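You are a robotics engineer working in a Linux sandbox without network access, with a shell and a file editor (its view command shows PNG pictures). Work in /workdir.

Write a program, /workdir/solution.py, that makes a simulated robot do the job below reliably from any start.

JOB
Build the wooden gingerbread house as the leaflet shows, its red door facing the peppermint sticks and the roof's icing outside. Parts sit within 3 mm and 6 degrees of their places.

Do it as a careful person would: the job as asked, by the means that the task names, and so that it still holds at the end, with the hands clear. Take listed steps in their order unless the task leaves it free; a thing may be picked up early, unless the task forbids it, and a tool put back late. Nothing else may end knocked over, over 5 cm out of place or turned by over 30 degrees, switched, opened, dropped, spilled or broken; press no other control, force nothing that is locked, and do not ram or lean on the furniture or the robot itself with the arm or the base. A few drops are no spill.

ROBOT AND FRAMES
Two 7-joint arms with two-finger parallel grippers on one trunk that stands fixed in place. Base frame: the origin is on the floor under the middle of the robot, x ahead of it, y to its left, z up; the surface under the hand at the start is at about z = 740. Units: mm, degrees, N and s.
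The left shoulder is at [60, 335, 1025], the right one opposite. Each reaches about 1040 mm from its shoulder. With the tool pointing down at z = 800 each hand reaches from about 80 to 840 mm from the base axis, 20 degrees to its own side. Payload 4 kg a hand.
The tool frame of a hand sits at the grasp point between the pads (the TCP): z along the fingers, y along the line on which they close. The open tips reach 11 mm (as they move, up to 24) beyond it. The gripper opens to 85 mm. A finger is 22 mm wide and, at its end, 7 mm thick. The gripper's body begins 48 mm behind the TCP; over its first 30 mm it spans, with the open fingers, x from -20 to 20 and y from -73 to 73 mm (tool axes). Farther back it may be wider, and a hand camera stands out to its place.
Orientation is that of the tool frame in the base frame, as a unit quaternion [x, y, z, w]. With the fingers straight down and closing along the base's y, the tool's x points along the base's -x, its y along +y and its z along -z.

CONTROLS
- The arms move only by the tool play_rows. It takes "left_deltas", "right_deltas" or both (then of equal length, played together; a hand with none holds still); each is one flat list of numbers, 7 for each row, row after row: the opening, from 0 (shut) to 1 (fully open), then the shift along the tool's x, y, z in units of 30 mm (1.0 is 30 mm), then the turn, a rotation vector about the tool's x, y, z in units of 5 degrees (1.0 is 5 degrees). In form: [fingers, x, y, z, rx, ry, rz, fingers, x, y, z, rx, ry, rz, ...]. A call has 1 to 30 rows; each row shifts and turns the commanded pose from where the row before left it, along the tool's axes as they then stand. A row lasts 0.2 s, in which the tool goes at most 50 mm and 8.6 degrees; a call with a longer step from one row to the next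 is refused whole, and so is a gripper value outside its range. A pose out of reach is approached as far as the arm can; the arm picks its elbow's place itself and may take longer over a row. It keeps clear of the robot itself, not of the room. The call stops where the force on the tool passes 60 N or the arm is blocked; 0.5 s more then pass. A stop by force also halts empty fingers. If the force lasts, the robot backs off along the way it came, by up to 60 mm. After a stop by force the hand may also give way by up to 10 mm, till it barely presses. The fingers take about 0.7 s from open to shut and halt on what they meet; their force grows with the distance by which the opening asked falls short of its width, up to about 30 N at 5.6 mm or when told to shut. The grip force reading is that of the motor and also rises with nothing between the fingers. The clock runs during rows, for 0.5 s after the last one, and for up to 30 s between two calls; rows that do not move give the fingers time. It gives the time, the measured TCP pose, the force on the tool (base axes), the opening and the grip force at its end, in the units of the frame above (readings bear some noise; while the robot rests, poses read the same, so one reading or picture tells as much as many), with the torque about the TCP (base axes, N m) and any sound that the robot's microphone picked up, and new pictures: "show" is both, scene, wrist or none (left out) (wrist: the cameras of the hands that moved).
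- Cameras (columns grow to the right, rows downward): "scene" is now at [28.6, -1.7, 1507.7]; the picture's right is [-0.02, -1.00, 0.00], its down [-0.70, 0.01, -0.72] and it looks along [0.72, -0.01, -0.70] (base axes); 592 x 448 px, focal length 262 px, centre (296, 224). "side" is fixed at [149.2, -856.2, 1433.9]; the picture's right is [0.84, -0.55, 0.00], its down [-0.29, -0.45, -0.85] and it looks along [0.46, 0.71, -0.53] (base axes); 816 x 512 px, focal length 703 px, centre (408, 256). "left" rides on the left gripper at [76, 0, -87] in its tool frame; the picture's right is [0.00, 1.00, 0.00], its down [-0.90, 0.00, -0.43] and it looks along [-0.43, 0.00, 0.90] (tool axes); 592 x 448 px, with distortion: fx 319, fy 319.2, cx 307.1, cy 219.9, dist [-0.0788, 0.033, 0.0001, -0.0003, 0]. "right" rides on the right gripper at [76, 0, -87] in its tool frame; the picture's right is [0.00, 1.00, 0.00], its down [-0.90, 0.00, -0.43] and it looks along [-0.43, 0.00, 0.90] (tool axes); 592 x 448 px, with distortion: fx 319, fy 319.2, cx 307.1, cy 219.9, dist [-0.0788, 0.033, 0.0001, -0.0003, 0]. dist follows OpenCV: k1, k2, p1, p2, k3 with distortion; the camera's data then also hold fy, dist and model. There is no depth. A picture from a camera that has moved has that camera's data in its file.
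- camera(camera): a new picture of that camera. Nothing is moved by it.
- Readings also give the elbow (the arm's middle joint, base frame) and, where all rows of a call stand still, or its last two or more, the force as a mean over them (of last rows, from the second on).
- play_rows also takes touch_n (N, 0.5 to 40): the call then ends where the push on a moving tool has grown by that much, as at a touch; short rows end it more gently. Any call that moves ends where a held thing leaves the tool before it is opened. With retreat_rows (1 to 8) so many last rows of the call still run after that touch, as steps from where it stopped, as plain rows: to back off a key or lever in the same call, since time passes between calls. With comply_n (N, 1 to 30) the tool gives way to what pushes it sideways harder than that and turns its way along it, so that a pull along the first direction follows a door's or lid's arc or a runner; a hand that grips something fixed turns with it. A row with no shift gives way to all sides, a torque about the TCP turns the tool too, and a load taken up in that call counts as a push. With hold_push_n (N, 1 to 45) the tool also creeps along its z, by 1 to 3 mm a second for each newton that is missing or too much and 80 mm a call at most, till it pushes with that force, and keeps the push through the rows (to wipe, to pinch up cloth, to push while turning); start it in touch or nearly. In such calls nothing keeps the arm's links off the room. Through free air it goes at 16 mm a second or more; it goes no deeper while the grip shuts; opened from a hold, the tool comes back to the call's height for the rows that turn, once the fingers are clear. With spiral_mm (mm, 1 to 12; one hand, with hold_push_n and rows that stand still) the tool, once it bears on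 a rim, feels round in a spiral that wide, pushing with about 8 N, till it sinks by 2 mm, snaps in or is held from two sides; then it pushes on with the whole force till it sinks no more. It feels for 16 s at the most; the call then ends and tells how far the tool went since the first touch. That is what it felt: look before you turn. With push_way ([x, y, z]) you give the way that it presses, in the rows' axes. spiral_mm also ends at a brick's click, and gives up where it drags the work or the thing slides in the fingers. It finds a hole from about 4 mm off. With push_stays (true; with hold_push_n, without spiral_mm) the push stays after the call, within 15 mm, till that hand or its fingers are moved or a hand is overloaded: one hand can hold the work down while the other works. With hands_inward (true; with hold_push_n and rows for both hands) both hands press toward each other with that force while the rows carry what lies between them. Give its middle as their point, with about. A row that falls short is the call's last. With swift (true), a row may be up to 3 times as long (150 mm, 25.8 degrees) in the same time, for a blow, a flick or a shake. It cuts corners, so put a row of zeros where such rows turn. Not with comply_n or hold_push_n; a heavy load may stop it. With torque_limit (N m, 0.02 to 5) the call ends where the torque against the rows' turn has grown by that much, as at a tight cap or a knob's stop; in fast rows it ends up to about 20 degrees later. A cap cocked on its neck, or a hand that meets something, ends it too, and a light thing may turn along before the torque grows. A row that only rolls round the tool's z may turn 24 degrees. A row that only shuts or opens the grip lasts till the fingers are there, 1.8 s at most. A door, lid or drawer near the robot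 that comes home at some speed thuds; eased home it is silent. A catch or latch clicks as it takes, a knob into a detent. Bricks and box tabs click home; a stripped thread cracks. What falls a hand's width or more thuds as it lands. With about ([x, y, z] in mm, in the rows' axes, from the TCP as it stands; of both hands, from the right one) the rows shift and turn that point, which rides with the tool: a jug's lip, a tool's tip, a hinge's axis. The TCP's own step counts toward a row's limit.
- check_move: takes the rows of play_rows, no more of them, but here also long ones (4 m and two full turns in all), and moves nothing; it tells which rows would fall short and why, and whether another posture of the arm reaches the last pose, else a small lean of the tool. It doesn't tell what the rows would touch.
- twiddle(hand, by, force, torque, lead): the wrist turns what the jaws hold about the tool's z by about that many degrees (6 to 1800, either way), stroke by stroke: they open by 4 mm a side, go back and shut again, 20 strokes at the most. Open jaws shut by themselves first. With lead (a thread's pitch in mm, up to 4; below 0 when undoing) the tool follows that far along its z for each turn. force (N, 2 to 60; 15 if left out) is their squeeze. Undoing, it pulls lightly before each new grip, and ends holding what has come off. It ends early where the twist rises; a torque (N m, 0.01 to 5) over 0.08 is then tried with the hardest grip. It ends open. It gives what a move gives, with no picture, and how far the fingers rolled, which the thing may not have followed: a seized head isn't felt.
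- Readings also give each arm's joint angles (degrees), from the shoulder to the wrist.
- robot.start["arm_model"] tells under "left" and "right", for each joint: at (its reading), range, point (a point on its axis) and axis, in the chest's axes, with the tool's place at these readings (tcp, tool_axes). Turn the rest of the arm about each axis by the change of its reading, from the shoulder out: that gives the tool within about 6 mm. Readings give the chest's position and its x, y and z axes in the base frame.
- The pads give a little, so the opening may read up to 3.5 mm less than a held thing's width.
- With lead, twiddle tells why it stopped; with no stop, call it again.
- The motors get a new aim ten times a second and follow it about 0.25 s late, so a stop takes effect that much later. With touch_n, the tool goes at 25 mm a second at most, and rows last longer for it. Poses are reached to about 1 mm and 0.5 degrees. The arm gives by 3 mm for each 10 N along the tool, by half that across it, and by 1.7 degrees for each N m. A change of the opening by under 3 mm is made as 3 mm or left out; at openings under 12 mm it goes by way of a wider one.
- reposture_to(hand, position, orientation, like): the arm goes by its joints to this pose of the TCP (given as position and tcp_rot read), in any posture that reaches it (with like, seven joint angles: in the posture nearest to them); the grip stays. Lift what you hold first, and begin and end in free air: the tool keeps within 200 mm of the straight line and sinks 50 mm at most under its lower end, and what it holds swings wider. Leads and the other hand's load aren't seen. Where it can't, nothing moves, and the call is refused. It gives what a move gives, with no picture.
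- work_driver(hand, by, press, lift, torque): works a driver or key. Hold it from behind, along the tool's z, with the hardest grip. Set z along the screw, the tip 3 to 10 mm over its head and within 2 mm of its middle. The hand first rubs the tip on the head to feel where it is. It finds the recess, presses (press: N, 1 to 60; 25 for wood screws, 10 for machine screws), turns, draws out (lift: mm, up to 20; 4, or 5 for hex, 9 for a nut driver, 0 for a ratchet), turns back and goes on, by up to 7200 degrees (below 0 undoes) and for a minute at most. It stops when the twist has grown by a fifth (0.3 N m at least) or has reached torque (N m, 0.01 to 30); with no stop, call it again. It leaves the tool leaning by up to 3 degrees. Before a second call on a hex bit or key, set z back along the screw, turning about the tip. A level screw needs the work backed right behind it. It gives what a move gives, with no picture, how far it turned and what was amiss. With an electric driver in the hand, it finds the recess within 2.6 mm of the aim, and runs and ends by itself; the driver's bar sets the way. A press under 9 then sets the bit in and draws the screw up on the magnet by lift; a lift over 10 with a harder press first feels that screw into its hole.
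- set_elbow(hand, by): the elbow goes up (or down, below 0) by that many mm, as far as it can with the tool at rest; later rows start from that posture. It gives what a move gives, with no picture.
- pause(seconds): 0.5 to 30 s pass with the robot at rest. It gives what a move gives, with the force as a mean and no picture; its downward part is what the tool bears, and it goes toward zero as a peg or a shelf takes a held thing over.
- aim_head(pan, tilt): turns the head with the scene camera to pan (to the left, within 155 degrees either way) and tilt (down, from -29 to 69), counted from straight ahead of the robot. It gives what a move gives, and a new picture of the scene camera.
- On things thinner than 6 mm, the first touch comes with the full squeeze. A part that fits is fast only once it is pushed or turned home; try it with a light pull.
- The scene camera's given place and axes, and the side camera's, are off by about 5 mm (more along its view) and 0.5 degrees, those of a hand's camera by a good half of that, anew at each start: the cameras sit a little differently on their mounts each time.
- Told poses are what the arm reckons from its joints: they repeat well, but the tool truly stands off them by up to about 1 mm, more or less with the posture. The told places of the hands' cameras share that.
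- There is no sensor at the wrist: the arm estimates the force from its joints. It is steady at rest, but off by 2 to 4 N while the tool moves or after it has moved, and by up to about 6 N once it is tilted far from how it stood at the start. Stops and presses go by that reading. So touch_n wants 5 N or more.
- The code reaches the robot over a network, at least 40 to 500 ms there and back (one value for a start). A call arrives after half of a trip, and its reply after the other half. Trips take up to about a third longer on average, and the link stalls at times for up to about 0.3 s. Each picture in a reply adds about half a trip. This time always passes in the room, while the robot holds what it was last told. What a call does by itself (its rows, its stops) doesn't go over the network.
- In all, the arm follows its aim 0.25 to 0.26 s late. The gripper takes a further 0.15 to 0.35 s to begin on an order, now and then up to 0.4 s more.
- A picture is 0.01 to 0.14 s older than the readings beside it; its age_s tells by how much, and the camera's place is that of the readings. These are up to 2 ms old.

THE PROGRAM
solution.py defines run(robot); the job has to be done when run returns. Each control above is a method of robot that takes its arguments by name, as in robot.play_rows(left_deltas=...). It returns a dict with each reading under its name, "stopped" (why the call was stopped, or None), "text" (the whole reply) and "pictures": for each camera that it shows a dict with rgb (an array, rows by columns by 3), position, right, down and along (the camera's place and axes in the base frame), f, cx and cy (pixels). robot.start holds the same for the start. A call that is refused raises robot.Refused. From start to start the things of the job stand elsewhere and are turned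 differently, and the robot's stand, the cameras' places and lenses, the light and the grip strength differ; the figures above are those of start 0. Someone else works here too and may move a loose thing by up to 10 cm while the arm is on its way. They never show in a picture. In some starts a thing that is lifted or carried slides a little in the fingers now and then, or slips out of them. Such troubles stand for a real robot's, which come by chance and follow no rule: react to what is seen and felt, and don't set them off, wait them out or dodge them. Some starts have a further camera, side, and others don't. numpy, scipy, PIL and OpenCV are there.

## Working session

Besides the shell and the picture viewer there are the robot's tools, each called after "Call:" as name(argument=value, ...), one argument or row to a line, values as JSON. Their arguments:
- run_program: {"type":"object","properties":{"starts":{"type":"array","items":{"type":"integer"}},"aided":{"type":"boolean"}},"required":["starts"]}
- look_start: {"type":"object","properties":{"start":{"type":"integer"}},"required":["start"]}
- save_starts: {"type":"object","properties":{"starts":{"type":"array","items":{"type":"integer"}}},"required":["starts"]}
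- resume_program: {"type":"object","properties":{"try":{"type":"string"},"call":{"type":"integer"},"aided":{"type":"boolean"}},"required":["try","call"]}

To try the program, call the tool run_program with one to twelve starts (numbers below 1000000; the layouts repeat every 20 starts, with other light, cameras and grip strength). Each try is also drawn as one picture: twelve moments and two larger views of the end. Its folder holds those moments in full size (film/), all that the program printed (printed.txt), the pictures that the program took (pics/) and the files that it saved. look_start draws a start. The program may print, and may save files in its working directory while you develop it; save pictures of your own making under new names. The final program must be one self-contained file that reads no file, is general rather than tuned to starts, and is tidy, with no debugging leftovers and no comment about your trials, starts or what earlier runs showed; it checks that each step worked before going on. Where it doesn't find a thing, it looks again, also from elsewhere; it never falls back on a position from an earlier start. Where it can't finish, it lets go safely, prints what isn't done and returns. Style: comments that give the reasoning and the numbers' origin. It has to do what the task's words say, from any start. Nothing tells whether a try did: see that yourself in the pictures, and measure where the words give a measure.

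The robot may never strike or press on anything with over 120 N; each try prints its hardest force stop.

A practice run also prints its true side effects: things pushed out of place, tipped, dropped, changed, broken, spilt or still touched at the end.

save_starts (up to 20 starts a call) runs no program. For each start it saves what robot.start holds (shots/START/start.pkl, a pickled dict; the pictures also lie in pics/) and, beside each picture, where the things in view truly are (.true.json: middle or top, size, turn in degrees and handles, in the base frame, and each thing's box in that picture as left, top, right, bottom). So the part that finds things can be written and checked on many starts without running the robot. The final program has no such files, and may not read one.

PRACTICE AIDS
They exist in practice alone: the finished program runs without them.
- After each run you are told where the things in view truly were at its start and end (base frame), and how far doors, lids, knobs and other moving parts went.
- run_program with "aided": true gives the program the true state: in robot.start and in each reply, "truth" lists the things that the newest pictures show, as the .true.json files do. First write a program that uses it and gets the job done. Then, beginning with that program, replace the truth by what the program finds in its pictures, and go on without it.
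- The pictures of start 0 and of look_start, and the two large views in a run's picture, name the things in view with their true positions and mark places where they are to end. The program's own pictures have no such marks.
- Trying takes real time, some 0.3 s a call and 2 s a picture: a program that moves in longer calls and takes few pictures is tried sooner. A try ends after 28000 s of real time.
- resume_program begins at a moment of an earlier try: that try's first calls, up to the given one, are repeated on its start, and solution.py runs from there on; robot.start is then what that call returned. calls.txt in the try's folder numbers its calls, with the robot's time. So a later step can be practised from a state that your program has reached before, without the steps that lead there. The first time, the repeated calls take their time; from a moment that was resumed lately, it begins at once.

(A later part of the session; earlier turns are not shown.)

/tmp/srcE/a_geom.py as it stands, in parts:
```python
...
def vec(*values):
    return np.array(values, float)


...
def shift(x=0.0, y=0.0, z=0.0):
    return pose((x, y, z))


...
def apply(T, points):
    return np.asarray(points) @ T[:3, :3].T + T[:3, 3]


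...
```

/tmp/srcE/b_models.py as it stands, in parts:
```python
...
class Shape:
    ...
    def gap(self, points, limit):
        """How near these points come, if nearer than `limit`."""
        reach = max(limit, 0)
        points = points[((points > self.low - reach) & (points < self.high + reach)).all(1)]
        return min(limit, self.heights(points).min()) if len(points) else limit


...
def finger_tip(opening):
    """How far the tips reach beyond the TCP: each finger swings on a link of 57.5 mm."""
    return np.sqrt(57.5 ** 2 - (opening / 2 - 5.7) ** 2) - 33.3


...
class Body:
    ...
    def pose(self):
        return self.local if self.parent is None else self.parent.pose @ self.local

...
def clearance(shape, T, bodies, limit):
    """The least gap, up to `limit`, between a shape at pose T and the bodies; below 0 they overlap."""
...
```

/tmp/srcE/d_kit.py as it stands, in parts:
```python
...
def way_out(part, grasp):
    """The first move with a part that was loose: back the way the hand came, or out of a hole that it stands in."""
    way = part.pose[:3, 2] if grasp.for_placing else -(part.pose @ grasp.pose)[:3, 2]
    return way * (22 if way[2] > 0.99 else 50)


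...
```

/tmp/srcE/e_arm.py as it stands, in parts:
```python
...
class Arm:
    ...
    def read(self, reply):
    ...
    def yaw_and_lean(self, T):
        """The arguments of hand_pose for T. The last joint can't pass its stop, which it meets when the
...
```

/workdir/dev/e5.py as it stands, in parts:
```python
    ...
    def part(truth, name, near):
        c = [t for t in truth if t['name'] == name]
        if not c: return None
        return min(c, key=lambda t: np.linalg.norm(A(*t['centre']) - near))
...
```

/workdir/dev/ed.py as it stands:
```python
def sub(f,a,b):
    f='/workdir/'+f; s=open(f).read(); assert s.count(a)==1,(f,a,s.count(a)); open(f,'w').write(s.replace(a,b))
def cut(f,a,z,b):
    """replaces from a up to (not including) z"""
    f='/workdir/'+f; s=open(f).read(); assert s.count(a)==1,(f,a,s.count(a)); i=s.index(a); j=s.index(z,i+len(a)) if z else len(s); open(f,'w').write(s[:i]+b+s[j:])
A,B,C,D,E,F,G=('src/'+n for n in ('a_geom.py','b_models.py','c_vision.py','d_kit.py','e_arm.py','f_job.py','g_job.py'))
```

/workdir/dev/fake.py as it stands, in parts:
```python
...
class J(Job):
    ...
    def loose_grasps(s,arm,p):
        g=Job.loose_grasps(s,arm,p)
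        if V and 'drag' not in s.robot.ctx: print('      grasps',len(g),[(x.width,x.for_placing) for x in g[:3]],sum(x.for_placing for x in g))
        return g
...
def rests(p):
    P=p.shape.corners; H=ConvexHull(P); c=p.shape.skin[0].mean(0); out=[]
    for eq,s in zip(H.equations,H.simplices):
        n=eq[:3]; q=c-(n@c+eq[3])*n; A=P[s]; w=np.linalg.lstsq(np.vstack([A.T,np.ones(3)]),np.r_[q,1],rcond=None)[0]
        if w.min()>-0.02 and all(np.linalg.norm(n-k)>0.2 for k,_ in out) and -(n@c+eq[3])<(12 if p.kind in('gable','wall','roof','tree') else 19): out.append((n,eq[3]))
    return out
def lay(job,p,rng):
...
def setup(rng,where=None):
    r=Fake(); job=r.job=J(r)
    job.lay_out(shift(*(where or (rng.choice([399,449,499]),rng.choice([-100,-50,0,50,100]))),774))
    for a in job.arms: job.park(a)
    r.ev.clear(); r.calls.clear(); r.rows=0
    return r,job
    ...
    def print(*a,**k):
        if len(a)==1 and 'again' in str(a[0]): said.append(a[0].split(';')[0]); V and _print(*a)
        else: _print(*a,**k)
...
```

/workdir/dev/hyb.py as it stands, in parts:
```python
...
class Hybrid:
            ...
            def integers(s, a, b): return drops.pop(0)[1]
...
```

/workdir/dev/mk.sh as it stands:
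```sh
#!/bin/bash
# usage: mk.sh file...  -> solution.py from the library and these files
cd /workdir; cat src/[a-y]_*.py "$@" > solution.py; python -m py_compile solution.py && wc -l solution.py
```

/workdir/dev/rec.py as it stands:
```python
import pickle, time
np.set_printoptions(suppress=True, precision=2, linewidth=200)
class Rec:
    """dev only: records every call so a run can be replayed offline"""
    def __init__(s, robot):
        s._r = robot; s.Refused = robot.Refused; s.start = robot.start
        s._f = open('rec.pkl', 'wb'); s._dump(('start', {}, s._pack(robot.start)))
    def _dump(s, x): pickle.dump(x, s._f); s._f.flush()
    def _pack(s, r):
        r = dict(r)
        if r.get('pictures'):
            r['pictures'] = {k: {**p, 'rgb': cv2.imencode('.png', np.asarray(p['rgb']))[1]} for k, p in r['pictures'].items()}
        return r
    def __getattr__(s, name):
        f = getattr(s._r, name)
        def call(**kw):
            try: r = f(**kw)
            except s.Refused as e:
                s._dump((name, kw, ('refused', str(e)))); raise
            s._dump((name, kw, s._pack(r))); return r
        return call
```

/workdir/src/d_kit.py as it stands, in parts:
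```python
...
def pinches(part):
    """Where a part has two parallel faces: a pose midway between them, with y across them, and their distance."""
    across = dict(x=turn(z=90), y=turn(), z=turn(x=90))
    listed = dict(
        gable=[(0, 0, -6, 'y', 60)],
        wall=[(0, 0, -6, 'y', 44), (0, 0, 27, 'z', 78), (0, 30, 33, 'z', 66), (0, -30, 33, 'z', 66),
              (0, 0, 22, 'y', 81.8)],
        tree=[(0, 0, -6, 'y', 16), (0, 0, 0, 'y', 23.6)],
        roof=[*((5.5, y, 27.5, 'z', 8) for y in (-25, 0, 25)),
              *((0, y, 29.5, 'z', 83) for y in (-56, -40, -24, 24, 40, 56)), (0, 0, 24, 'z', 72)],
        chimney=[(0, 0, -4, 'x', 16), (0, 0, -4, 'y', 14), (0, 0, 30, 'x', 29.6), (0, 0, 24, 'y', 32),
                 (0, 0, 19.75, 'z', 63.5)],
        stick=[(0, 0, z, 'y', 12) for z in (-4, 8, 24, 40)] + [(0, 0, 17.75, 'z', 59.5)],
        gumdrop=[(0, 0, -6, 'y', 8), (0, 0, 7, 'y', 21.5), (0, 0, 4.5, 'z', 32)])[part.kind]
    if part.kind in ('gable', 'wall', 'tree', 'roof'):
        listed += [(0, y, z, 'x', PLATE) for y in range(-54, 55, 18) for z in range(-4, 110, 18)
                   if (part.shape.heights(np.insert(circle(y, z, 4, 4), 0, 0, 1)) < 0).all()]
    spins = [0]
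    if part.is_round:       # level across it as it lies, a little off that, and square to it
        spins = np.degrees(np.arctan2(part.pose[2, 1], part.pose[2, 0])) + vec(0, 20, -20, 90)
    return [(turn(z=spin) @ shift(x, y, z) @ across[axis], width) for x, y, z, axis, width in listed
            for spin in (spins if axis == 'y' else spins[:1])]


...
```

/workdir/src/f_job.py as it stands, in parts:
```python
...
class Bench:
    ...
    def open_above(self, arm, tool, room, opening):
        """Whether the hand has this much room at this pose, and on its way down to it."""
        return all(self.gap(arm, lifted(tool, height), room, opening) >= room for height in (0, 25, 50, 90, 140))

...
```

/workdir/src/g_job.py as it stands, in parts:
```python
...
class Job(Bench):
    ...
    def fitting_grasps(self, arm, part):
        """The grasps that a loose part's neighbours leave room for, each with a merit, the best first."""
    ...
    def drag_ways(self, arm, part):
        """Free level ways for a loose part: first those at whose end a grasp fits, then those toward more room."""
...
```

```bash
cd /workdir && cat dev/fake.py; cat /tmp/sum.py
```

```text
"""Offline kinematic stand-in: python dev/fake.py SRCDIR seed0 seed1 [plain]"""
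import glob,pickle,sys,time,os,collections
os.environ['OMP_NUM_THREADS']='1'; os.environ['OPENBLAS_NUM_THREADS']='1'
SRC=sys.argv[1]
for f in sorted(glob.glob(SRC+'/[a-y]_*.py')): exec(compile(open(f).read(),f,'exec'),globals())
np.set_printoptions(suppress=True, precision=0, linewidth=200)
V=os.environ.get('V')
START=pickle.load(open('/workdir/shots/0/start.pkl','rb'))
class Fake:
    class Refused(Exception): pass
    def __init__(s):
        s.start=START; s.kin={n:Arm(s,n) for n in('left','right')}
        s.q={n:s.kin[n].joints.copy() for n in s.kin}; s.w=dict(left=85.,right=85.); s.between=dict(left=0,right=0)
        s.ev=collections.Counter(); s.calls=collections.Counter(); s.rows=0; s.job=None; s.ctx=[]
        s.lo,s.hi=np.transpose(s.kin['left'].model['range'])
    def reply(s,stopped=None,text=''):
        r=dict(stopped=stopped,text=text)
        for n,a in s.kin.items():
            T=a.linkage(s.q[n])[2]
            r[n+'_position']=T[:3,3]; r[n+'_tcp_rot']=Rotation.from_matrix(T[:3,:3]).as_quat(); r[n+'_grip_width']=s.w[n]; r[n+'_joint angles']=s.q[n].copy()
        return r
    def solve(s,n,q,goal,it=4,pull=None):
        a=s.kin[n]; hit=False
        for _ in range(it):
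            p,ax,T=a.linkage(q)
            miss=(pose_step(inverse(T)@goal).reshape(2,3)@T[:3,:3].T).ravel()
            J=np.c_[np.radians(np.cross(ax,T[:3,3]-p)),ax].T
            free=np.ones(7,bool); dq=np.zeros(7)
            for k in range(3):
                Jf=J[:,free]; rest=miss-J[:,~free]@dq[~free]
                dq[free]=Jf.T@np.linalg.solve(Jf@Jf.T+np.eye(6)*(1e-4 if free.all() else 0.02),rest)
                if pull is not None: dq+=(np.eye(7)-np.linalg.pinv(J)@J)@(pull-q)*0.5
                dq*=min(1,15/max(abs(dq).max(),1e-9))
                out=((q+dq>s.hi)|(q+dq<s.lo))&free
                if not out.any(): break
                hit=True; dq[out]=(np.clip(q+dq,s.lo,s.hi)-q)[out]; free&=~out
            q=np.clip(q+dq,s.lo,s.hi)
            if abs(dq).max()<0.05: break
        return q,hit,apart(a.linkage(q)[2],goal)
    def note(s,what,n):
        s.ev[what]+=1
        if V: print('     !',what,n,'/'.join(s.ctx),s.q[n])
    def play_rows(s,left_deltas=None,right_deltas=None,touch_n=None):
        s.calls['play']+=1
        n='left' if left_deltas else 'right'; rows=np.reshape(left_deltas or right_deltas,(-1,7)); a=s.kin[n]
        T=a.linkage(s.q[n])[2]; ev=set(); was=s.q[n].copy()
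        for r in rows:
            if np.linalg.norm(r[1:4])*30>50 or np.linalg.norm(r[4:])*5>8.6: raise s.Refused('row too long')
        for r in rows:
            s.rows+=1
            T=T@step_pose(np.r_[r[1:4]*30,r[4:]*5]); s.q[n],hit,(mm,dg)=s.solve(n,s.q[n],T)
            s.w[n]=max(r[0]*85,s.between[n]) if r[0]*85<s.w[n] else r[0]*85
            if r[0]*85>s.between[n]: s.between[n]=0 if s.job is None or getattr(s.job,n).load is None and 'take' not in s.ctx else s.between[n]
            if hit: ev.add('limit')
            if s.q[n][5]<0<=was[5]: ev.add('flip')
            if s.q[n][1]<-10<=was[1]: ev.add('shoulder')
            b=s.job.kit.backdrop
            if b.shape.heights(apply(inverse(b.pose),a.linkage(s.q[n])[0][3:4]))[0]<58: ev.add('WALL')
            if mm>15 or dg>5: ev.add('short'); break
        for e in ev: s.note(e,n)
        return s.reply()
    def check_move(s,left_deltas=None,right_deltas=None):
        s.calls['check']+=1
        n='left' if left_deltas else 'right'; rows=np.reshape(left_deltas or right_deltas,(-1,7)); a=s.kin[n]
        q=s.q[n]; T=a.linkage(q)[2]
        for r in rows:
            step=np.r_[r[1:4]*30,r[4:]*5]; k=int(max(np.linalg.norm(step[:3])/60,np.linalg.norm(step[3:])/15))+1
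            for j in range(1,k+1): q,hit,(mm,dg)=s.solve(n,q,T@step_pose(step*j/k),3 if j<k else 10)
            T=T@step_pose(step)
            if mm>5 or dg>3:
                if V: print('        check short',n,'/'.join(s.ctx),q,round(mm),round(dg))
                return dict(text='would fall short')
        return dict(text='ok')
    def reposture_to(s,hand,position,like,orientation):
        s.calls['reposture']+=1
        if s.q[hand][5]<0: raise s.Refused('no way')
        goal=pose(position,Rotation.from_quat(orientation).as_matrix())
        q,_,(mm,dg)=s.solve(hand,np.array(like),goal,40,np.array(like))
        q,_,(mm,dg)=s.solve(hand,q,goal,10); assert mm<1
        s.q[hand]=q; return s.reply()
    def set_elbow(s,hand,by):
        s.calls['elbow']+=1
        a=s.kin[hand]; q=s.q[hand]; p,ax,goal=a.linkage(q); z0=p[3,2]
        for _ in range(60):
            p,ax,T=a.linkage(q); J=np.c_[np.radians(np.cross(ax,T[:3,3]-p)),ax].T; nul=np.linalg.svd(J)[2][-1]
            dz=a.linkage(q+nul)[0][3,2]-p[3,2]
            if abs(dz)<0.1 or p[3,2]-z0>=by: break
            q2,hit,(mm,dg)=s.solve(hand,q+2*nul*np.sign(dz),goal)
            if hit or ((q2>s.hi)|(q2<s.lo)).any(): break
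            q=q2
        s.q[hand]=q; return s.reply()
class Fit:
    match,count,step,information=0.9,100,np.zeros(6),np.eye(6)*50
    def __init__(s,*a,**k): pass
class J(Job):
    def look(s,arm): return 'view'
    def follow(s,*a,**k): return Fit()
    def pinpoint(s,*a): return True
    def seems_home(s,*a): return True
    def look_at_load(s,arm): return 0.
    def prepare(s,attempt): pass
    def find(s,part): part.state='loose'
    def set_down(s,arm):
        p=arm.load; Job.set_down(s,arm)
        down=-p.pose[2,:3]; n,d=max(rests(p),key=lambda r:r[0]@down)
        T=p.pose@pose(rotation=Rotation.align_vectors([down],[n])[0].as_matrix()); m=apply(T,p.shape.middle)
        T=pose(p.middle-m)@T; low=apply(T,p.shape.corners)[:,2].min()
        y=abs(p.middle[1]-s.kit.base.pose[1,3]); p.put(lifted(T,(772 if y<330 else 740)-low),None)
    def loose_grasps(s,arm,p):
        g=Job.loose_grasps(s,arm,p)
        if V and 'drag' not in s.robot.ctx: print('      grasps',len(g),[(x.width,x.for_placing) for x in g[:3]],sum(x.for_placing for x in g))
        return g
    def take(s,arm,part,grasp):
        s.robot.between[arm.name]=grasp.width; Job.take(s,arm,part,grasp)
def wrap(name):
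    f=getattr(J,name)
    def g(s,*a,**k):
        s.robot.ctx.append(name)
        if V and name not in('park','take'): print('  ',name,[x.name for x in a if hasattr(x,'name')],s.left.joints,s.right.joints,[(x.middle-s.kit.base.pose[:3,3],(x.pose[:3,2]*10).round()) for x in a if isinstance(x,Part) and name=='fetch'],'%.0fs'%time.process_time())
        try: return f(s,*a,**k)
        finally: s.robot.ctx.pop()
    setattr(J,name,g)
for n in 'pick insert lay_roof take fetch drag hand_over inspect set_down park close_views'.split(): wrap(n)
_move=Arm.move
def move(s,*w,touch=None,**k):
    ctx=s.robot.ctx
    if touch and ctx and ctx[-1] in('insert','lay_roof') and len(w)==2 and k.get('step') in(2,3):
        T=lifted(w[1],4 if ctx[-1]=='insert' else 6); _move(s,T,step=20); return True
    return _move(s,*w,**k)
Arm.move=move
if hasattr(Arm,'stays_at_ease'):
    _sae=Arm.stays_at_ease
    def sae(s,w):
        r=_sae(s,w)
        if not r and V:
            P=np.array(list(itertools.accumulate(s.steps(w,30,7.5),s.solve,initial=s.joints))); print('        not at ease',s.name,'/'.join(s.robot.ctx),'now',s.joints,'exc',round(max(map(s.excess,P))),'j2',P[:,1].min().round(),'j6',P[:,5].min().round(),'gap',round(min(map(s.elbow_gap,P))),'goal',w[-1][:3,3],round(s.outward_yaw(w[-1])))
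        return r
    Arm.stays_at_ease=sae
def rests(p):
    P=p.shape.corners; H=ConvexHull(P); c=p.shape.skin[0].mean(0); out=[]
    for eq,s in zip(H.equations,H.simplices):
        n=eq[:3]; q=c-(n@c+eq[3])*n; A=P[s]; w=np.linalg.lstsq(np.vstack([A.T,np.ones(3)]),np.r_[q,1],rcond=None)[0]
        if w.min()>-0.02 and all(np.linalg.norm(n-k)>0.2 for k,_ in out) and -(n@c+eq[3])<(12 if p.kind in('gable','wall','roof','tree') else 19): out.append((n,eq[3]))
    return out
def lay(job,p,rng):
    kit=job.kit; R=rests(p)
    for _ in range(500):
        n,d=R[rng.integers(len(R))]
        T=turn(z=rng.uniform(0,360))@pose(rotation=Rotation.align_vectors([[0,0,-1]],[n])[0].as_matrix()); m=apply(T,p.shape.middle)
        xy=apply(kit.board.pose,(rng.uniform(-200,150),rng.uniform(-330,330),0))[:2]
        others=[b for b in kit.bodies if b is not p]
        for z in (740,754,772,774):
            U=pose(vec(*(xy-m[:2]),z-d))@T
            if clearance(p.shape,lifted(U,1),others,1)>0.3: break
        else: continue
        c=apply(U,p.shape.middle); c[2]=z-1
        if min(b.shape.heights(apply(inverse(b.pose),[c+(dx,dy,0) for dx,dy in((8,0),(-8,0),(0,8),(0,-8))])).max() for b in others)>0: continue
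        if clearance(p.shape,U,[b for b in others if isinstance(b,Part)],12)<12: continue
        p.put(U,None); p.state='loose'; p.is_pinpointed=False; return
    raise RuntimeError
def setup(rng,where=None):
    r=Fake(); job=r.job=J(r)
    job.lay_out(shift(*(where or (rng.choice([399,449,499]),rng.choice([-100,-50,0,50,100]))),774))
    for a in job.arms: job.park(a)
    r.ev.clear(); r.calls.clear(); r.rows=0
    return r,job
if __name__=='__main__':
  for seed in range(int(sys.argv[2]),int(sys.argv[3])):
    rng=np.random.default_rng(seed); t=time.process_time(); said=[]; out='ok'
    if 'plain' in sys.argv:
        r,job=setup(rng,((399,449,499)[seed%3],(-100,-50,0,50,100)[seed//3%5])); what='all'
    else:
        r,job=setup(rng); k=rng.integers(14); k=int(rng.choice(eval(os.environ['PART']))) if 'PART' in os.environ else k; kit=job.kit; p=kit.parts[k]; what=p.name
        for o in kit.parts[:k]: o.parent,o.local,o.state=kit.base,o.place,'placed'
        p.state='lost'; lay(job,p,rng); p.troubles=1
        rest=kit.parts[k+1:]; kit.parts=kit.parts[:k+1]+rest
        _adv=job.advance
        class Done(Exception): pass
        def adv(part):
            if part in rest: raise Done
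            _adv(part)
        job.advance=adv
    _print=print
    def print(*a,**k):
        if len(a)==1 and 'again' in str(a[0]): said.append(a[0].split(';')[0]); V and _print(*a)
        else: _print(*a,**k)
    import signal
    def _to(*a): raise Failure('TIMEOUT')
    signal.signal(signal.SIGALRM,_to); signal.alarm(int(os.environ.get('TO',120)))
    try: job.build()
    except Failure as e: out='FAIL '+str(e)
    except Exception as e:
        if type(e).__name__!='Done': raise
    signal.alarm(0); job.clear_hands()
    print=_print
    print(seed,job.kit.base.pose[:2,3],what,out,dict(r.ev),'rows',r.rows,dict(r.calls),dict(collections.Counter(said)),'%.0fs'%(time.process_time()-t),flush=True)
import sys,re,ast,collections
files=sys.argv[1:]; L=[[l for l in open(f) if l[0].isdigit()] for f in files]; n=min(map(len,L))
for f,ls in zip(files,L):
    c=collections.Counter(); rows=0
    for l in ls[:n]:
        ds=re.findall(r'\{[^}]*\}',l); ev,calls,said=map(ast.literal_eval,ds)
        for k in ev: c[k]+=1
        for k in said: c[re.sub(r'(left |right )|(red|green|yellow|window|door) ','',k)]+=1
        c['FAIL']+='FAIL' in l; rows+=int(re.search(r'rows (\d+)',l)[1]); c['reposture']+=calls.get('reposture',0)
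    print(f,n,'rows',rows//n,dict(c))
```

```bash
cd /workdir && nproc && (for i in 0 1 2 3; do (PART='[7,8,9,10,11,12,13,2,3]' TO=100 timeout 500 python dev/fake.py /workdir/src $((i*12)) $((i*12+12)) > /tmp/n$i.txt 2>&1 &) ; done; sleep 1; while pgrep -f dev/fake.py >/dev/null; do sleep 5; done; cat /tmp/n?.txt > /tmp/nall.txt; python /tmp/sum.py /tmp/nall.txt; grep -c . /tmp/nall.txt; grep -i "fail\|Error\|Trace" /tmp/nall.txt | cut -c1-300)
```

```text
2
/tmp/nall.txt 48 rows 320 {'FAIL': 1, 'reposture': 10, 'shoulder': 5, 'the gumdrop had to be laid down another way round': 5, 'the tree had to be moved clear': 1}
48
33 [499.   0.] yellow gumdrop FAIL TIMEOUT {} rows 62 {'check': 4, 'play': 4} {} 100s
```

```bash
cd /workdir && V=1 PART='[7,8,9,10,11,12,13,2,3]' TO=400 python dev/fake.py /workdir/src 33 34 2>&1 | cut -c1-220 | tail -30; dev/mk.sh dev/rec.py dev/dbg.py dev/drop3.py
```

```text
   close_views ['right', 'yellow gumdrop'] [-30.  33. -55.  81.  27.  79.  64.] [-30.  33. -55.  81.  27.  79.  64.] [] 1s
        not at ease right close_views now [  5.  44. -46.  81.  33.  69.  35.] exc 17 j2 41.0 j6 69.0 gap 281 goal [620. -93. 938.] 180
   fetch ['yellow gumdrop'] [-30.  33. -55.  81.  27.  79.  64.] [ 12.  40. -26.  68.  16.  76. -36.] [(array([ 16., -93.,  17.]), array([-3., -4., -9.]))] 1s
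      grasps 0 [] 0
   drag ['right', 'yellow gumdrop'] [-30.  33. -55.  81.  27.  79.  64.] [ 12.  40. -26.  68.  16.  76. -36.] [] 3s
no finger gets at the yellow gumdrop; trying again
   inspect [] [-30.  33. -55.  81.  27.  79.  64.] [ 12.  40. -26.  68.  16.  76. -36.] [] 106s
        not at ease right inspect now [ 12.  40. -26.  68.  16.  76. -36.] exc 25 j2 40.0 j6 76.0 gap 255 goal [583.   0. 941.] 180
   close_views ['right', 'yellow gumdrop'] [-30.  33. -55.  81.  27.  79.  64.] [ 13.  36. -61. 102.  57.  64.  84.] [] 106s
        not at ease right close_views now [  6.  43. -42.  81.  29.  68.  38.] exc 17 j2 39.0 j6 68.0 gap 281 goal [620. -93. 938.] 180
   fetch ['yellow gumdrop'] [-30.  33. -55.  81.  27.  79.  64.] [ 14.  39. -21.  68.  14.  75. -35.] [(array([ 16., -93.,  17.]), array([-3., -4., -9.]))] 106s
      grasps 0 [] 0
   drag ['right', 'yellow gumdrop'] [-30.  33. -55.  81.  27.  79.  64.] [ 14.  39. -21.  68.  14.  75. -35.] [] 108s
no finger gets at the yellow gumdrop; trying again
   inspect [] [-30.  33. -55.  81.  27.  79.  64.] [ 14.  39. -21.  68.  14.  75. -35.] [] 212s
        not at ease right inspect now [ 14.  39. -21.  68.  14.  75. -35.] exc 25 j2 39.0 j6 75.0 gap 250 goal [583.   0. 941.] 180
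   close_views ['right', 'yellow gumdrop'] [-30.  33. -55.  81.  27.  79.  64.] [ 15.  34. -57. 102.  55.  61.  86.] [] 212s
        not at ease right close_views now [  8.  41. -38.  81.  26.  67.  40.] exc 16 j2 38.0 j6 67.0 gap 284 goal [620. -93. 938.] 180
   fetch ['yellow gumdrop'] [-30.  33. -55.  81.  27.  79.  64.] [ 16.  38. -17.  68.  11.  75. -33.] [(array([ 16., -93.,  17.]), array([-3., -4., -9.]))] 212s
      grasps 0 [] 0
   drag ['right', 'yellow gumdrop'] [-30.  33. -55.  81.  27.  79.  64.] [ 16.  38. -17.  68.  11.  75. -33.] [] 214s
no finger gets at the yellow gumdrop; trying again
   inspect [] [-30.  33. -55.  81.  27.  79.  64.] [ 16.  38. -17.  68.  11.  75. -33.] [] 321s
        not at ease right inspect now [ 16.  38. -17.  68.  11.  75. -33.] exc 25 j2 38.0 j6 75.0 gap 246 goal [583.   0. 941.] 180
   close_views ['right', 'yellow gumdrop'] [-30.  33. -55.  81.  27.  79.  64.] [ 17.  32. -53. 102.  52.  59.  87.] [] 321s
        not at ease right close_views now [ 10.  40. -34.  81.  24.  66.  42.] exc 15 j2 37.0 j6 66.0 gap 288 goal [620. -93. 938.] 180
   fetch ['yellow gumdrop'] [-30.  33. -55.  81.  27.  79.  64.] [ 18.  38. -13.  68.   8.  75. -31.] [(array([ 16., -93.,  17.]), array([-3., -4., -9.]))] 322s
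      grasps 0 [] 0
   drag ['right', 'yellow gumdrop'] [-30.  33. -55.  81.  27.  79.  64.] [ 18.  38. -13.  68.   8.  75. -31.] [] 323s
33 [499.   0.] yellow gumdrop FAIL TIMEOUT {} rows 302 {'check': 22, 'play': 22} {'no finger gets at the yellow gumdrop': 3} 396s
2296 solution.py
```

```bash
cd /workdir && sed -n 249,258p src/b_models.py; cat > dev/t67.py <<'EOF'
import sys,os
os.environ['V']='1'
sys.argv=['x',sys.argv[1] if len(sys.argv)>1 else '/workdir/src']; __name__='x'
exec(open('/workdir/dev/fake.py').read())
np.set_printoptions(precision=1)
rng=np.random.default_rng(33)
r,job=setup(rng); k=rng.integers(14); k=int(rng.choice([7,8,9,10,11,12,13,2,3])); kit=job.kit; p=kit.parts[k]
for o in kit.parts[:k]: o.parent,o.local,o.state=kit.base,o.place,'placed'
p.state='lost'; lay(job,p,rng); p.troubles=1
print(p.name,p.pose, [(n.round(2),round(d,1)) for n,d in rests(p)])
others=[b for b in kit.bodies if b is not p]
print([(b.name,round(clearance(p.shape,p.pose,[b],30),1)) for b in others if clearance(p.shape,p.pose,[b],30)<30])
arm=job.right
fg=job.fitting_grasps(arm,p); print(len(fg),collections.Counter(g.width for m,g in fg))
for m,g in fg[:40:2]:
    tool=p.pose@g.pose; y,l=arm.yaw_and_lean(tool)
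    sp=[round(min(job.gap(arm,tool@shift(z=-b),5,o,[p]) for b in(3,12,25,50)),1) for o in(g.width+11,g.width+6)]
    snag=min(clearance(p.shape,pose(s*way_out(p,g))@p.pose,others,0) for s in(.4,.7,1))
    print('%.1f w%.0f'%(m,g.width),apply(g.pose,(0,0,finger_tip(g.width))),'yaw %.0f'%y,l,sp,'snag %.1f'%snag,job.open_above(arm,tool@shift(z=-50),6,g.width+6))
G=job.loose_grasps(arm,p); print(len(G))
print([w.round() for w in job.drag_ways(arm,p)])
EOF
python dev/t67.py
```

```text
def stick():
    return Shape([turned('icing', (5, -TAB), (6, 1 - TAB), (6, 46.5), (5, 47.5))],
                 [Stripes(radius=6, low=-10, high=44, period=14, width=6.3, start=11.7)], spacing=1)


def gumdrop(colour):
    return Shape([turned('oak', (3, -11.5), (4, -10.5), (4, 0)),
                  turned(colour, (11, 0), (10.4, 14), (9, 18.6), (5.5, 20.5))], spacing=1)


yellow gumdrop [[ -0.9  -0.4  -0.3 516.2]
 [ -0.3   0.9  -0.4 -91.1]
 [  0.4  -0.3  -0.9 794.5]
 [  0.    0.    0.    1. ]] [(array([ 0.8, -0.2, -0.6]), np.float64(-9.0)), (array([ 0.7, -0.5, -0.6]), np.float64(-9.0)), (array([ 1. , -0.2,  0. ]), np.float64(-10.8)), (array([ 0.8, -0.6,  0. ]), np.float64(-10.8)), (array([-0.6, -0.8,  0. ]), np.float64(-10.8)), (array([-0.2, -1. ,  0. ]), np.float64(-10.8)), (array([ 0.5, -0.7, -0.6]), np.float64(-9.0)), (array([ 0.2, -0.8, -0.6]), np.float64(-9.0)), (array([1. , 0.2, 0. ]), np.float64(-10.8)), (array([ 0.2,  0.8, -0.6]), np.float64(-9.0)), (array([-0.7,  0.5, -0.6]), np.float64(-9.0)), (array([-1. ,  0.2,  0. ]), np.float64(-10.8)), (array([-0.8,  0.2, -0.6]), np.float64(-9.0)), (array([-1. , -0.2,  0. ]), np.float64(-10.8)), (array([-0.8, -0.6,  0. ]), np.float64(-10.8)), (array([ 0.6, -0.8,  0. ]), np.float64(-10.8)), (array([ 0.2, -1. ,  0. ]), np.float64(-10.8)), (array([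 0.8,  0.2, -0.6]), np.float64(-9.0)), (array([-0.5, -0.7, -0.6]), np.float64(-9.0)), (array([-0.2, -0.8, -0.6]), np.float64(-9.0)), (array([0.8, 0.6, 0. ]), np.float64(-10.8)), (array([-0.6,  0.8,  0. ]), np.float64(-10.8)), (array([-0.8,  0.6,  0. ]), np.float64(-10.8)), (array([-0.7, -0.5, -0.6]), np.float64(-9.0)), (array([-0.8, -0.2, -0.6]), np.float64(-9.0)), (array([ 0.1, -0.5,  0.9]), np.float64(-20.5)), (array([ 0.5, -0.1,  0.9]), np.float64(-20.5)), (array([ 0.5,  0.7, -0.6]), np.float64(-9.0)), (array([ 0.7,  0.5, -0.6]), np.float64(-9.0)), (array([-0.5,  0.7, -0.6]), np.float64(-9.0)), (array([-0.2,  0.8, -0.6]), np.float64(-9.0)), (array([-0.3, -0.4,  0.9]), np.float64(-20.5)), (array([-0.5, -0.1,  0.9]), np.float64(-20.5)), (array([-0.2,  1. ,  0. ]), np.float64(-10.8)), (array([-0.4,  0.3,  0.9]), np.float64(-20.5)), (array([0.4, 0.3, 0.9]), np.float64(-20.5)), (array([-0.,  0.,  1.]), np.float64(-20.5)), (array([-0.1,  0.5,  0.9]), np.float64(-20.5)), (array([0.6, 0.8, 0. ]), np.float64(-10.8)), (array([0.2, 1. , 0. ]), np.float64(-10.8)), (array([ 0.,  0., -1.]), np.float64(-11.5))]
[('board', np.float64(20.0)), ('snow base', np.float64(0.0)), ('door gable', np.float64(26.0)), ('right wall', np.float64(28.1)), ('right tree', np.float64(22.6))]
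0 Counter()
      grasps 0 [] 0
0
      grasps 60 [(8, False), (8, False), (8, False)] 0
      grasps 52 [(8, False), (8, False), (8, False)] 0
      grasps 60 [(8, False), (8, False), (8, False)] 0
      grasps 60 [(8, False), (8, False), (8, False)] 0
      grasps 60 [(8, False), (8, False), (8, False)] 0
      grasps 60 [(8, False), (8, False), (8, False)] 0
      grasps 60 [(8, False), (8, False), (8, False)] 0
      grasps 60 [(8, False), (8, False), (8, False)] 0
      grasps 60 [(8, False), (8, False), (8, False)] 0
      grasps 60 [(8, False), (8, False), (8, False)] 0
      grasps 60 [(8, False), (8, False), (8, False)] 0
      grasps 30 [(8, False), (8, False), (21.5, False)] 0
      grasps 47 [(8, False), (8, False), (8, False)] 0
      grasps 60 [(8, False), (8, False), (8, False)] 0
      grasps 44 [(8, False), (8, False), (8, False)] 0
      grasps 60 [(8, False), (8, False), (8, False)] 0
[array([ 15., -26.,   0.]), array([ 26., -15.,   0.]), array([ 30., -52.,   0.]), array([  60., -104.,    0.]), array([ -60., -104.,    0.]), array([ 78., -45.,   0.]), array([ 45., -78.,   0.]), array([ -0., -90.,   0.]), array([  -0., -120.,    0.]), array([104., -60.,   0.]), array([ 52., -30.,   0.]), array([30.,  0.,  0.]), array([ -0., -30.,   0.]), array([-45., -78.,   0.]), array([90.,  0.,  0.]), array([ -0., -60.,   0.]), array([ 15., -26.,   0.]), array([ 26., -15.,   0.]), array([ 30., -52.,   0.]), array([  60., -104.,    0.]), array([ -60., -104.,    0.]), array([ 78., -45.,   0.]), array([ 45., -78.,   0.]), array([ -0., -90.,   0.])]
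```

```bash
cd /workdir && python - <<'EOF'
exec(open('/workdir/dev/ed.py').read())
sub(D,"""    if part.is_round:       # level across it as it lies, a little off that, and square to it
        spins = np.degrees(np.arctan2(part.pose[2, 1], part.pose[2, 0])) + vec(0, 20, -20, 90)
""","""    if part.is_round:       # all round if it stands; as it lies, level across it, a little off that, and square to it
        spins = np.arange(0, 180, 30) if abs(part.pose[2, 2]) > 0.8 else vec(0, 20, -20, 90)
        spins = spins + np.degrees(np.arctan2(part.pose[2, 1], part.pose[2, 0]))
""")
EOF
awk 'length>120' src/*.py; V=1 PART='[7,8,9,10,11,12,13,2,3]' TO=200 python dev/fake.py /workdir/src 33 34 2>&1 | cut -c1-220 | tail -12
```

```text
   close_views ['right', 'yellow gumdrop'] [-30.  33. -55.  81.  27.  79.  64.] [-30.  33. -55.  81.  27.  79.  64.] [] 1s
        not at ease right close_views now [  5.  44. -46.  81.  33.  69.  35.] exc 17 j2 41.0 j6 69.0 gap 281 goal [620. -93. 938.] 180
   fetch ['yellow gumdrop'] [-30.  33. -55.  81.  27.  79.  64.] [ 12.  40. -26.  68.  16.  76. -36.] [(array([ 16., -93.,  17.]), array([-3., -4., -9.]))] 1s
      grasps 16 [(8, False), (8, False), (8, False)] 0
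   hand_over ['right'] [-30.  33. -55.  81.  27.  79.  64.] [-39.  69. -64.  95.   9.  44.  71.] [] 5s
   insert ['left', 'yellow gumdrop'] [ -6.  51. -59. 103.   8.  17.  49.] [-28.  32. -51.  81.  25.  78.  67.] [] 6s
   inspect [] [ 24.  38. -38. 105.  46.  47.  92.] [-28.  32. -51.  81.  25.  78.  67.] [] 6s
        not at ease left inspect now [ 31.  43. -26.  52.  17.  88.  39.] exc 27 j2 43.0 j6 88.0 gap 240 goal [583.  -0. 941.] 180
33 [499.   0.] yellow gumdrop ok {} rows 269 {'check': 13, 'play': 31} {} 6s
```

```bash
cd /workdir && dev/mk.sh dev/rec.py dev/dbg.py dev/drop3.py
```

```text
2297 solution.py
```

Call:
run_program(
  starts=[119,139,143,164],
  aided=true,
)

```text
start 119: the program ran to its end; ended at 1377 s after 868 calls; force stops 0; side effects: none; picture: runs/044_start119/film.png
truly, at the start (base frame, mm): door gable middle [462.0, 150.0, 825.0], turned -90.0 degrees; window gable middle [514.0, 150.0, 825.0], turned -90.0 degrees; side wall panel middle [414.0, 150.0, 799.0], turned -90.0 degrees; side wall panel middle [364.0, 150.0, 799.0], turned -90.0 degrees; roof panel middle [517.0, -350.0, 801.0], turned -90.0 degrees; roof panel middle [467.0, -350.0, 801.0], turned -90.0 degrees; chimney middle [404.0, -350.0, 792.0], turned -90.0 degrees; fir tree middle [309.0, 190.0, 802.0], turned -90.0 degrees; fir tree middle [309.0, 110.0, 802.0], turned -90.0 degrees; peppermint stick middle [364.0, -295.0, 790.0], turned -90.0 degrees; peppermint stick middle [364.0, -405.0, 790.0], turned -90.0 degrees; red gumdrop middle [309.0, -405.0, 777.0], turned -90.0 degrees; yellow gumdrop middle [309.0, -295.0, 777.0], turned -90.0 degrees; green gumdrop middle [309.0, -350.0, 777.0], turned -90.0 degrees; slotted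 block middle [409.0, -350.0, 763.0], turned -90.0 degrees; slotted block middle [409.0, 150.0, 763.0], turned -90.0 degrees
truly, at the end (base frame, mm): door gable middle [382.0, -100.0, 827.0], turned -90.0 degrees; window gable middle [474.0, -100.0, 827.0], turned -90.0 degrees; side wall panel middle [429.0, -150.0, 801.0], turned 180.0 degrees; side wall panel middle [429.0, -50.0, 801.0], turned 180.0 degrees; roof panel middle [429.0, -67.0, 865.0], turned 180.0 degrees; roof panel middle [428.0, -133.0, 865.0], turned 0.0 degrees; chimney middle [429.0, -100.0, 902.0], turned -90.0 degrees; fir tree middle [377.0, -198.0, 804.0], turned -90.0 degrees; fir tree middle [377.0, -2.0, 804.0], turned -90.0 degrees; peppermint stick middle [352.0, -68.0, 792.0], turned 0.0 degrees; peppermint stick middle [352.0, -132.0, 792.0], turned 0.0 degrees; red gumdrop middle [323.0, -20.0, 779.0], turned -162.0 degrees; yellow gumdrop middle [319.0, -100.0, 779.0], turned -1.0 degrees; green gumdrop middle [323.0, -180.0, 779.0], turned -121.0 degrees; slotted block middle [409.0, 150.0, 763.0], turned -90.0 degrees; slotted block middle [409.0, -350.0, 763.0], turned -90.0 degrees
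practice drops: left wall, right roof panel, red gumdrop, green gumdrop
practice drop; trying again
practice drop; trying again
practice drop; trying again
practice drop; trying again
the green gumdrop has moved in the fingers; trying again
the green gumdrop had to be laid down another way round; trying again
The house is built.
time 1377 calls 868

start 139: the program ran to its end; ended at 1290 s after 739 calls; force stops 0; side effects: house red drop on the floor; picture: runs/044_start139/film.png
truly, at the start (base frame, mm): door gable middle [462.0, 150.0, 825.0], turned -90.0 degrees; window gable middle [514.0, 150.0, 825.0], turned -90.0 degrees; side wall panel middle [414.0, 150.0, 799.0], turned -90.0 degrees; side wall panel middle [364.0, 150.0, 799.0], turned -90.0 degrees; roof panel middle [517.0, -350.0, 801.0], turned -90.0 degrees; roof panel middle [467.0, -350.0, 801.0], turned -90.0 degrees; chimney middle [404.0, -350.0, 792.0], turned -90.0 degrees; fir tree middle [309.0, 190.0, 802.0], turned -90.0 degrees; fir tree middle [309.0, 110.0, 802.0], turned -90.0 degrees; peppermint stick middle [364.0, -295.0, 790.0], turned -90.0 degrees; peppermint stick middle [364.0, -405.0, 790.0], turned -90.0 degrees; red gumdrop middle [309.0, -405.0, 777.0], turned -90.0 degrees; yellow gumdrop middle [309.0, -295.0, 777.0], turned -90.0 degrees; green gumdrop middle [309.0, -350.0, 777.0], turned -90.0 degrees; snow base middle [399.0, -100.0, 764.0], turned -90.0 degrees; slotted block middle [409.0, 150.0, 763.0], turned -90.0 degrees
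truly, at the end (base frame, mm): door gable middle [382.0, -100.0, 827.0], turned -90.0 degrees; window gable middle [474.0, -100.0, 827.0], turned -90.0 degrees; side wall panel middle [429.0, -150.0, 801.0], turned -180.0 degrees; side wall panel middle [429.0, -50.0, 801.0], turned 0.0 degrees; roof panel middle [429.0, -68.0, 865.0], turned 180.0 degrees; roof panel middle [428.0, -133.0, 865.0], turned 0.0 degrees; chimney middle [429.0, -100.0, 902.0], turned -90.0 degrees; fir tree middle [377.0, -198.0, 804.0], turned -90.0 degrees; fir tree middle [377.0, -2.0, 804.0], turned -90.0 degrees; peppermint stick middle [352.0, -68.0, 792.0], turned 0.0 degrees; peppermint stick middle [352.0, -132.0, 792.0], turned 0.0 degrees; red gumdrop middle [282.0, -256.0, 11.0], turned 64.0 degrees; yellow gumdrop middle [309.0, -295.0, 777.0], turned -90.0 degrees; green gumdrop middle [309.0, -350.0, 777.0], turned -90.0 degrees; slotted block middle [409.0, 150.0, 763.0], turned -90.0 degrees; slotted block middle [409.0, -350.0, 763.0], turned -90.0 degrees
truly, parts that move: red gift box left inner wall turns from 90 (shut) to 0 (open) degrees: 0 at the start, 0 to 0 on the way, 0 at the end
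practice drops: left wall, left roof panel, red gumdrop, yellow gumdrop
practice drop; trying again
practice drop; trying again
practice drop; trying again
Not finished: the red gumdrop is nowhere on the table. Not done: red gumdrop, yellow gumdrop, green gumdrop.
time 1290 calls 739

start 143: the program ran to its end; ended at 1683 s after 914 calls; force stops 0; side effects: none; picture: runs/044_start143/film.png
truly, at the start (base frame, mm): door gable middle [512.0, 350.0, 825.0], turned -90.0 degrees; window gable middle [564.0, 350.0, 825.0], turned -90.0 degrees; side wall panel middle [464.0, 350.0, 799.0], turned -90.0 degrees; side wall panel middle [414.0, 350.0, 799.0], turned -90.0 degrees; roof panel middle [567.0, -150.0, 801.0], turned -90.0 degrees; roof panel middle [517.0, -150.0, 801.0], turned -90.0 degrees; chimney middle [454.0, -150.0, 792.0], turned -90.0 degrees; fir tree middle [359.0, 390.0, 802.0], turned -90.0 degrees; fir tree middle [359.0, 310.0, 802.0], turned -90.0 degrees; peppermint stick middle [414.0, -95.0, 790.0], turned -90.0 degrees; peppermint stick middle [414.0, -205.0, 790.0], turned -90.0 degrees; red gumdrop middle [359.0, -205.0, 777.0], turned -90.0 degrees; yellow gumdrop middle [359.0, -95.0, 777.0], turned -90.0 degrees; green gumdrop middle [359.0, -150.0, 777.0], turned -90.0 degrees; slotted block middle [459.0, -150.0, 763.0], turned -90.0 degrees; slotted block middle [459.0, 350.0, 763.0], turned -90.0 degrees
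truly, at the end (base frame, mm): door gable middle [432.0, 100.0, 827.0], turned -90.0 degrees; window gable middle [524.0, 100.0, 827.0], turned 90.0 degrees; side wall panel middle [479.0, 50.0, 801.0], turned 180.0 degrees; side wall panel middle [479.0, 150.0, 801.0], turned -180.0 degrees; roof panel middle [480.0, 133.0, 865.0], turned 180.0 degrees; roof panel middle [480.0, 67.0, 865.0], turned 0.0 degrees; chimney middle [479.0, 100.0, 902.0], turned -90.0 degrees; fir tree middle [427.0, 2.0, 804.0], turned -90.0 degrees; fir tree middle [427.0, 198.0, 804.0], turned -90.0 degrees; peppermint stick middle [402.0, 133.0, 792.0], turned 0.0 degrees; peppermint stick middle [402.0, 68.0, 792.0], turned 0.0 degrees; red gumdrop middle [373.0, 180.0, 779.0], turned 140.0 degrees; yellow gumdrop middle [369.0, 100.0, 779.0], turned -25.0 degrees; green gumdrop middle [373.0, 20.0, 779.0], turned 15.0 degrees; slotted block middle [459.0, 350.0, 763.0], turned -90.0 degrees; slotted block middle [459.0, -150.0, 763.0], turned -90.0 degrees
practice drops: window gable, right tree, red gumdrop, yellow gumdrop
practice drop; trying again
the right roof panel slipped out of the fingers; trying again
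practice drop; trying again
the right tree slipped out of the fingers; trying again
practice drop; trying again
practice drop; trying again
The house is built.
time 1683 calls 914

start 164: the program ran to its end; ended at 1665 s after 1040 calls; force stops 0; side effects: none; picture: runs/044_start164/film.png
truly, at the start (base frame, mm): door gable middle [462.0, 250.0, 825.0], turned -90.0 degrees; window gable middle [514.0, 250.0, 825.0], turned -90.0 degrees; side wall panel middle [414.0, 250.0, 799.0], turned -90.0 degrees; side wall panel middle [364.0, 250.0, 799.0], turned -90.0 degrees; roof panel middle [517.0, -250.0, 801.0], turned -90.0 degrees; roof panel middle [467.0, -250.0, 801.0], turned -90.0 degrees; chimney middle [404.0, -250.0, 792.0], turned -90.0 degrees; fir tree middle [309.0, 290.0, 802.0], turned -90.0 degrees; fir tree middle [309.0, 210.0, 802.0], turned -90.0 degrees; peppermint stick middle [364.0, -195.0, 790.0], turned -90.0 degrees; peppermint stick middle [364.0, -305.0, 790.0], turned -90.0 degrees; red gumdrop middle [309.0, -305.0, 777.0], turned -90.0 degrees; yellow gumdrop middle [309.0, -195.0, 777.0], turned -90.0 degrees; green gumdrop middle [309.0, -250.0, 777.0], turned -90.0 degrees; slotted block middle [409.0, 250.0, 763.0], turned -90.0 degrees; slotted block middle [409.0, -250.0, 763.0], turned -90.0 degrees
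truly, at the end (base frame, mm): door gable middle [382.0, 0.0, 827.0], turned -90.0 degrees; window gable middle [474.0, 0.0, 827.0], turned 90.0 degrees; side wall panel middle [429.0, -50.0, 801.0], turned 180.0 degrees; side wall panel middle [429.0, 50.0, 801.0], turned 180.0 degrees; roof panel middle [429.0, 33.0, 865.0], turned 180.0 degrees; roof panel middle [429.0, -33.0, 865.0], turned 0.0 degrees; chimney middle [429.0, 0.0, 902.0], turned -90.0 degrees; fir tree middle [377.0, -98.0, 804.0], turned -90.0 degrees; fir tree middle [377.0, 98.0, 804.0], turned -90.0 degrees; peppermint stick middle [352.0, 32.0, 792.0], turned -2.0 degrees; peppermint stick middle [352.0, -32.0, 792.0], turned 0.0 degrees; red gumdrop middle [323.0, 80.0, 779.0], turned -38.0 degrees; yellow gumdrop middle [319.0, 0.0, 779.0], turned 17.0 degrees; green gumdrop middle [323.0, -80.0, 779.0], turned -37.0 degrees; slotted block middle [409.0, 250.0, 763.0], turned -90.0 degrees; slotted block middle [409.0, -250.0, 763.0], turned -90.0 degrees
practice drops: window gable, right roof panel, red gumdrop, yellow gumdrop
practice drop; trying again
practice drop; trying again
stopped in row 1 (right hand): the held thing left the tool; the commanded pose is now the measured one; trying again
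the right roof panel slipped out of the fingers; trying again
the right roof panel slipped out of the fingers; trying again
the right roof panel slipped out of the fingers; trying again
practice drop; trying again
practice drop; trying again
the green gumdrop slipped out of the fingers; trying again
the green gumdrop has moved in the fingers; trying again
the green gumdrop had to be laid down another way round; trying again
The house is built.
time 1665 calls 1040
```

```bash
cd /workdir && grep -n "PRACTICE\|SOUND\|TROUBLE\|\] find\|\] pick red\|\] insert red" runs/044_start139/log.txt | cut -c1-220 | tail -20; n=$(grep -n "PRACTICE DROP red" runs/044_start139/log.txt | cut -d: -f1); sed -n "$((n-10)),$((n+12))p" runs/044_start139/log.txt | cut -c1-200
```

```text
156:[135 211] PRACTICE DROP left wall 2 11 [ 18.01 219.33  60.28]
157:[135 211] TROUBLE in insert practice drop
158:[135 211] find left wall
310:[273 421] PRACTICE DROP left roof panel 12 14 [ 44.98  21.38 188.62]
311:[273 421] TROUBLE in lay_roof practice drop
312:[273 421] find left roof panel
609:[533 804] pick red gumdrop
623:[548 830] SOUND ['heard: thud, thud, thud']
625:[548 830] PRACTICE DROP red gumdrop 12 17 [-86.51 -11.26  83.36]
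626:[548 830] TROUBLE in insert practice drop
627:[548 830] find red gumdrop
[540 814] take right red gumdrop
[541 816]    move right   at [ 308.75 -393.56  844.62] err [-0.71 -0.43 -0.32] 0.36 w 35.6 q [-32  21 -40 138  45  37  45]
[542 818]    move right 10  at [ 308.85 -400.36  810.92] err [-0.61  0.05  0.22] 0.14 w 35.6 q [-26  26 -32 140  57  31  34]
[543 819]    move right 10  at [ 310.05 -401.66  801.42] err [0.58 0.83 0.5 ] 0.14 w 35.6 q [-25  28 -30 141  61  29  30]
[544 820]    move right   at [ 310.05 -401.56  801.82] err [0.  0.1 0.4] 0.00 w 20.8 q [-25  28 -30 141  61  29  30]
[545 821]    move right   at [ 310.35 -402.36  821.02] err [ 0.3 -0.8 -0.8] 0.08 w 20.8 q [-29  24 -34 139  53  32  38]
[545 821] insert right red gumdrop
[546 822]    move right   at [ 309.95 -402.26  837.12] err [-0.4   0.1  -0.15] 0.00 w 20.8 q [-32  22 -38 138  48  35  44]
[548 830] SOUND ['heard: thud, thud, thud']
[548 830]    move right   at [ 310.05 -108.66  882.52] err [ 0.  -0.3  0. ] 0.00 w 32.9 q [ 10  29 -56 120  42  55  43]
[548 830] PRACTICE DROP red gumdrop 12 17 [-86.51 -11.26  83.36]
[548 830] TROUBLE in insert practice drop
[548 830] find red gumdrop
[550 833]    move right   at [ 429.25 -410.46 1014.02] err [-0.21 -0.14  0.54] 0.46 w 32.9 q [-55  19 -56  99  16  71  85]
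[553 840]    move right   at [ 171.75 -111.86  935.92] err [-0.13 -0.31 -0.47] 0.35 w 85.2 q [-22 -40 -69 133 -29  51 150]
[557 846]    move right   at [313.65 -41.57 973.87] err [0.8  0.07 0.3 ] 0.37 w 85.2 q [-81 -37 -95 102 -38  77  85]
[561 851]    move right   at [ 382.61 -111.9   974.03] err [-0.14 -0.35  0.45] 0.36 w 85.2 q [-97 -50 -82 101 -49  90  20]
[563 852]    fit snow base match 1.00 n 266 [ 0.76 -0.3   0.07 -0.   -0.    0.13] truth-model [-1.12  0.59 -0.44] yaw -90.0 tilt 0
[563 852]    best red gumdrop match 0.50 n 12 at [ 391.58 -133.43  811.09] tilt 103 truth-model [-109.58 -122.57 -800.09] yaw 64.0 tilt 94
[563 852]    best red gumdrop match 0.58 n 12 at [ 391.64 -133.58  811.01] tilt 103 truth-model [-109.64 -122.42 -800.01] yaw 64.0 tilt 94
[563 852]    best red gumdrop match 0.00 n 1 at [461.62 -53.03 827.58] tilt 78 truth-model [-179.62 -202.97 -816.58] yaw 64.0 tilt 94
[563 852]    best red gumdrop match 0.00 n 1 at [461.62 -53.03 827.58] tilt 78 truth-model [-179.62 -202.97 -816.58] yaw 64.0 tilt 94
[563 852]    best red gumdrop match 0.40 n 10 at [ 392.74 -134.23  813.98] tilt 93 truth-model [-110.74 -121.77 -802.98] yaw 64.0 tilt 94
```

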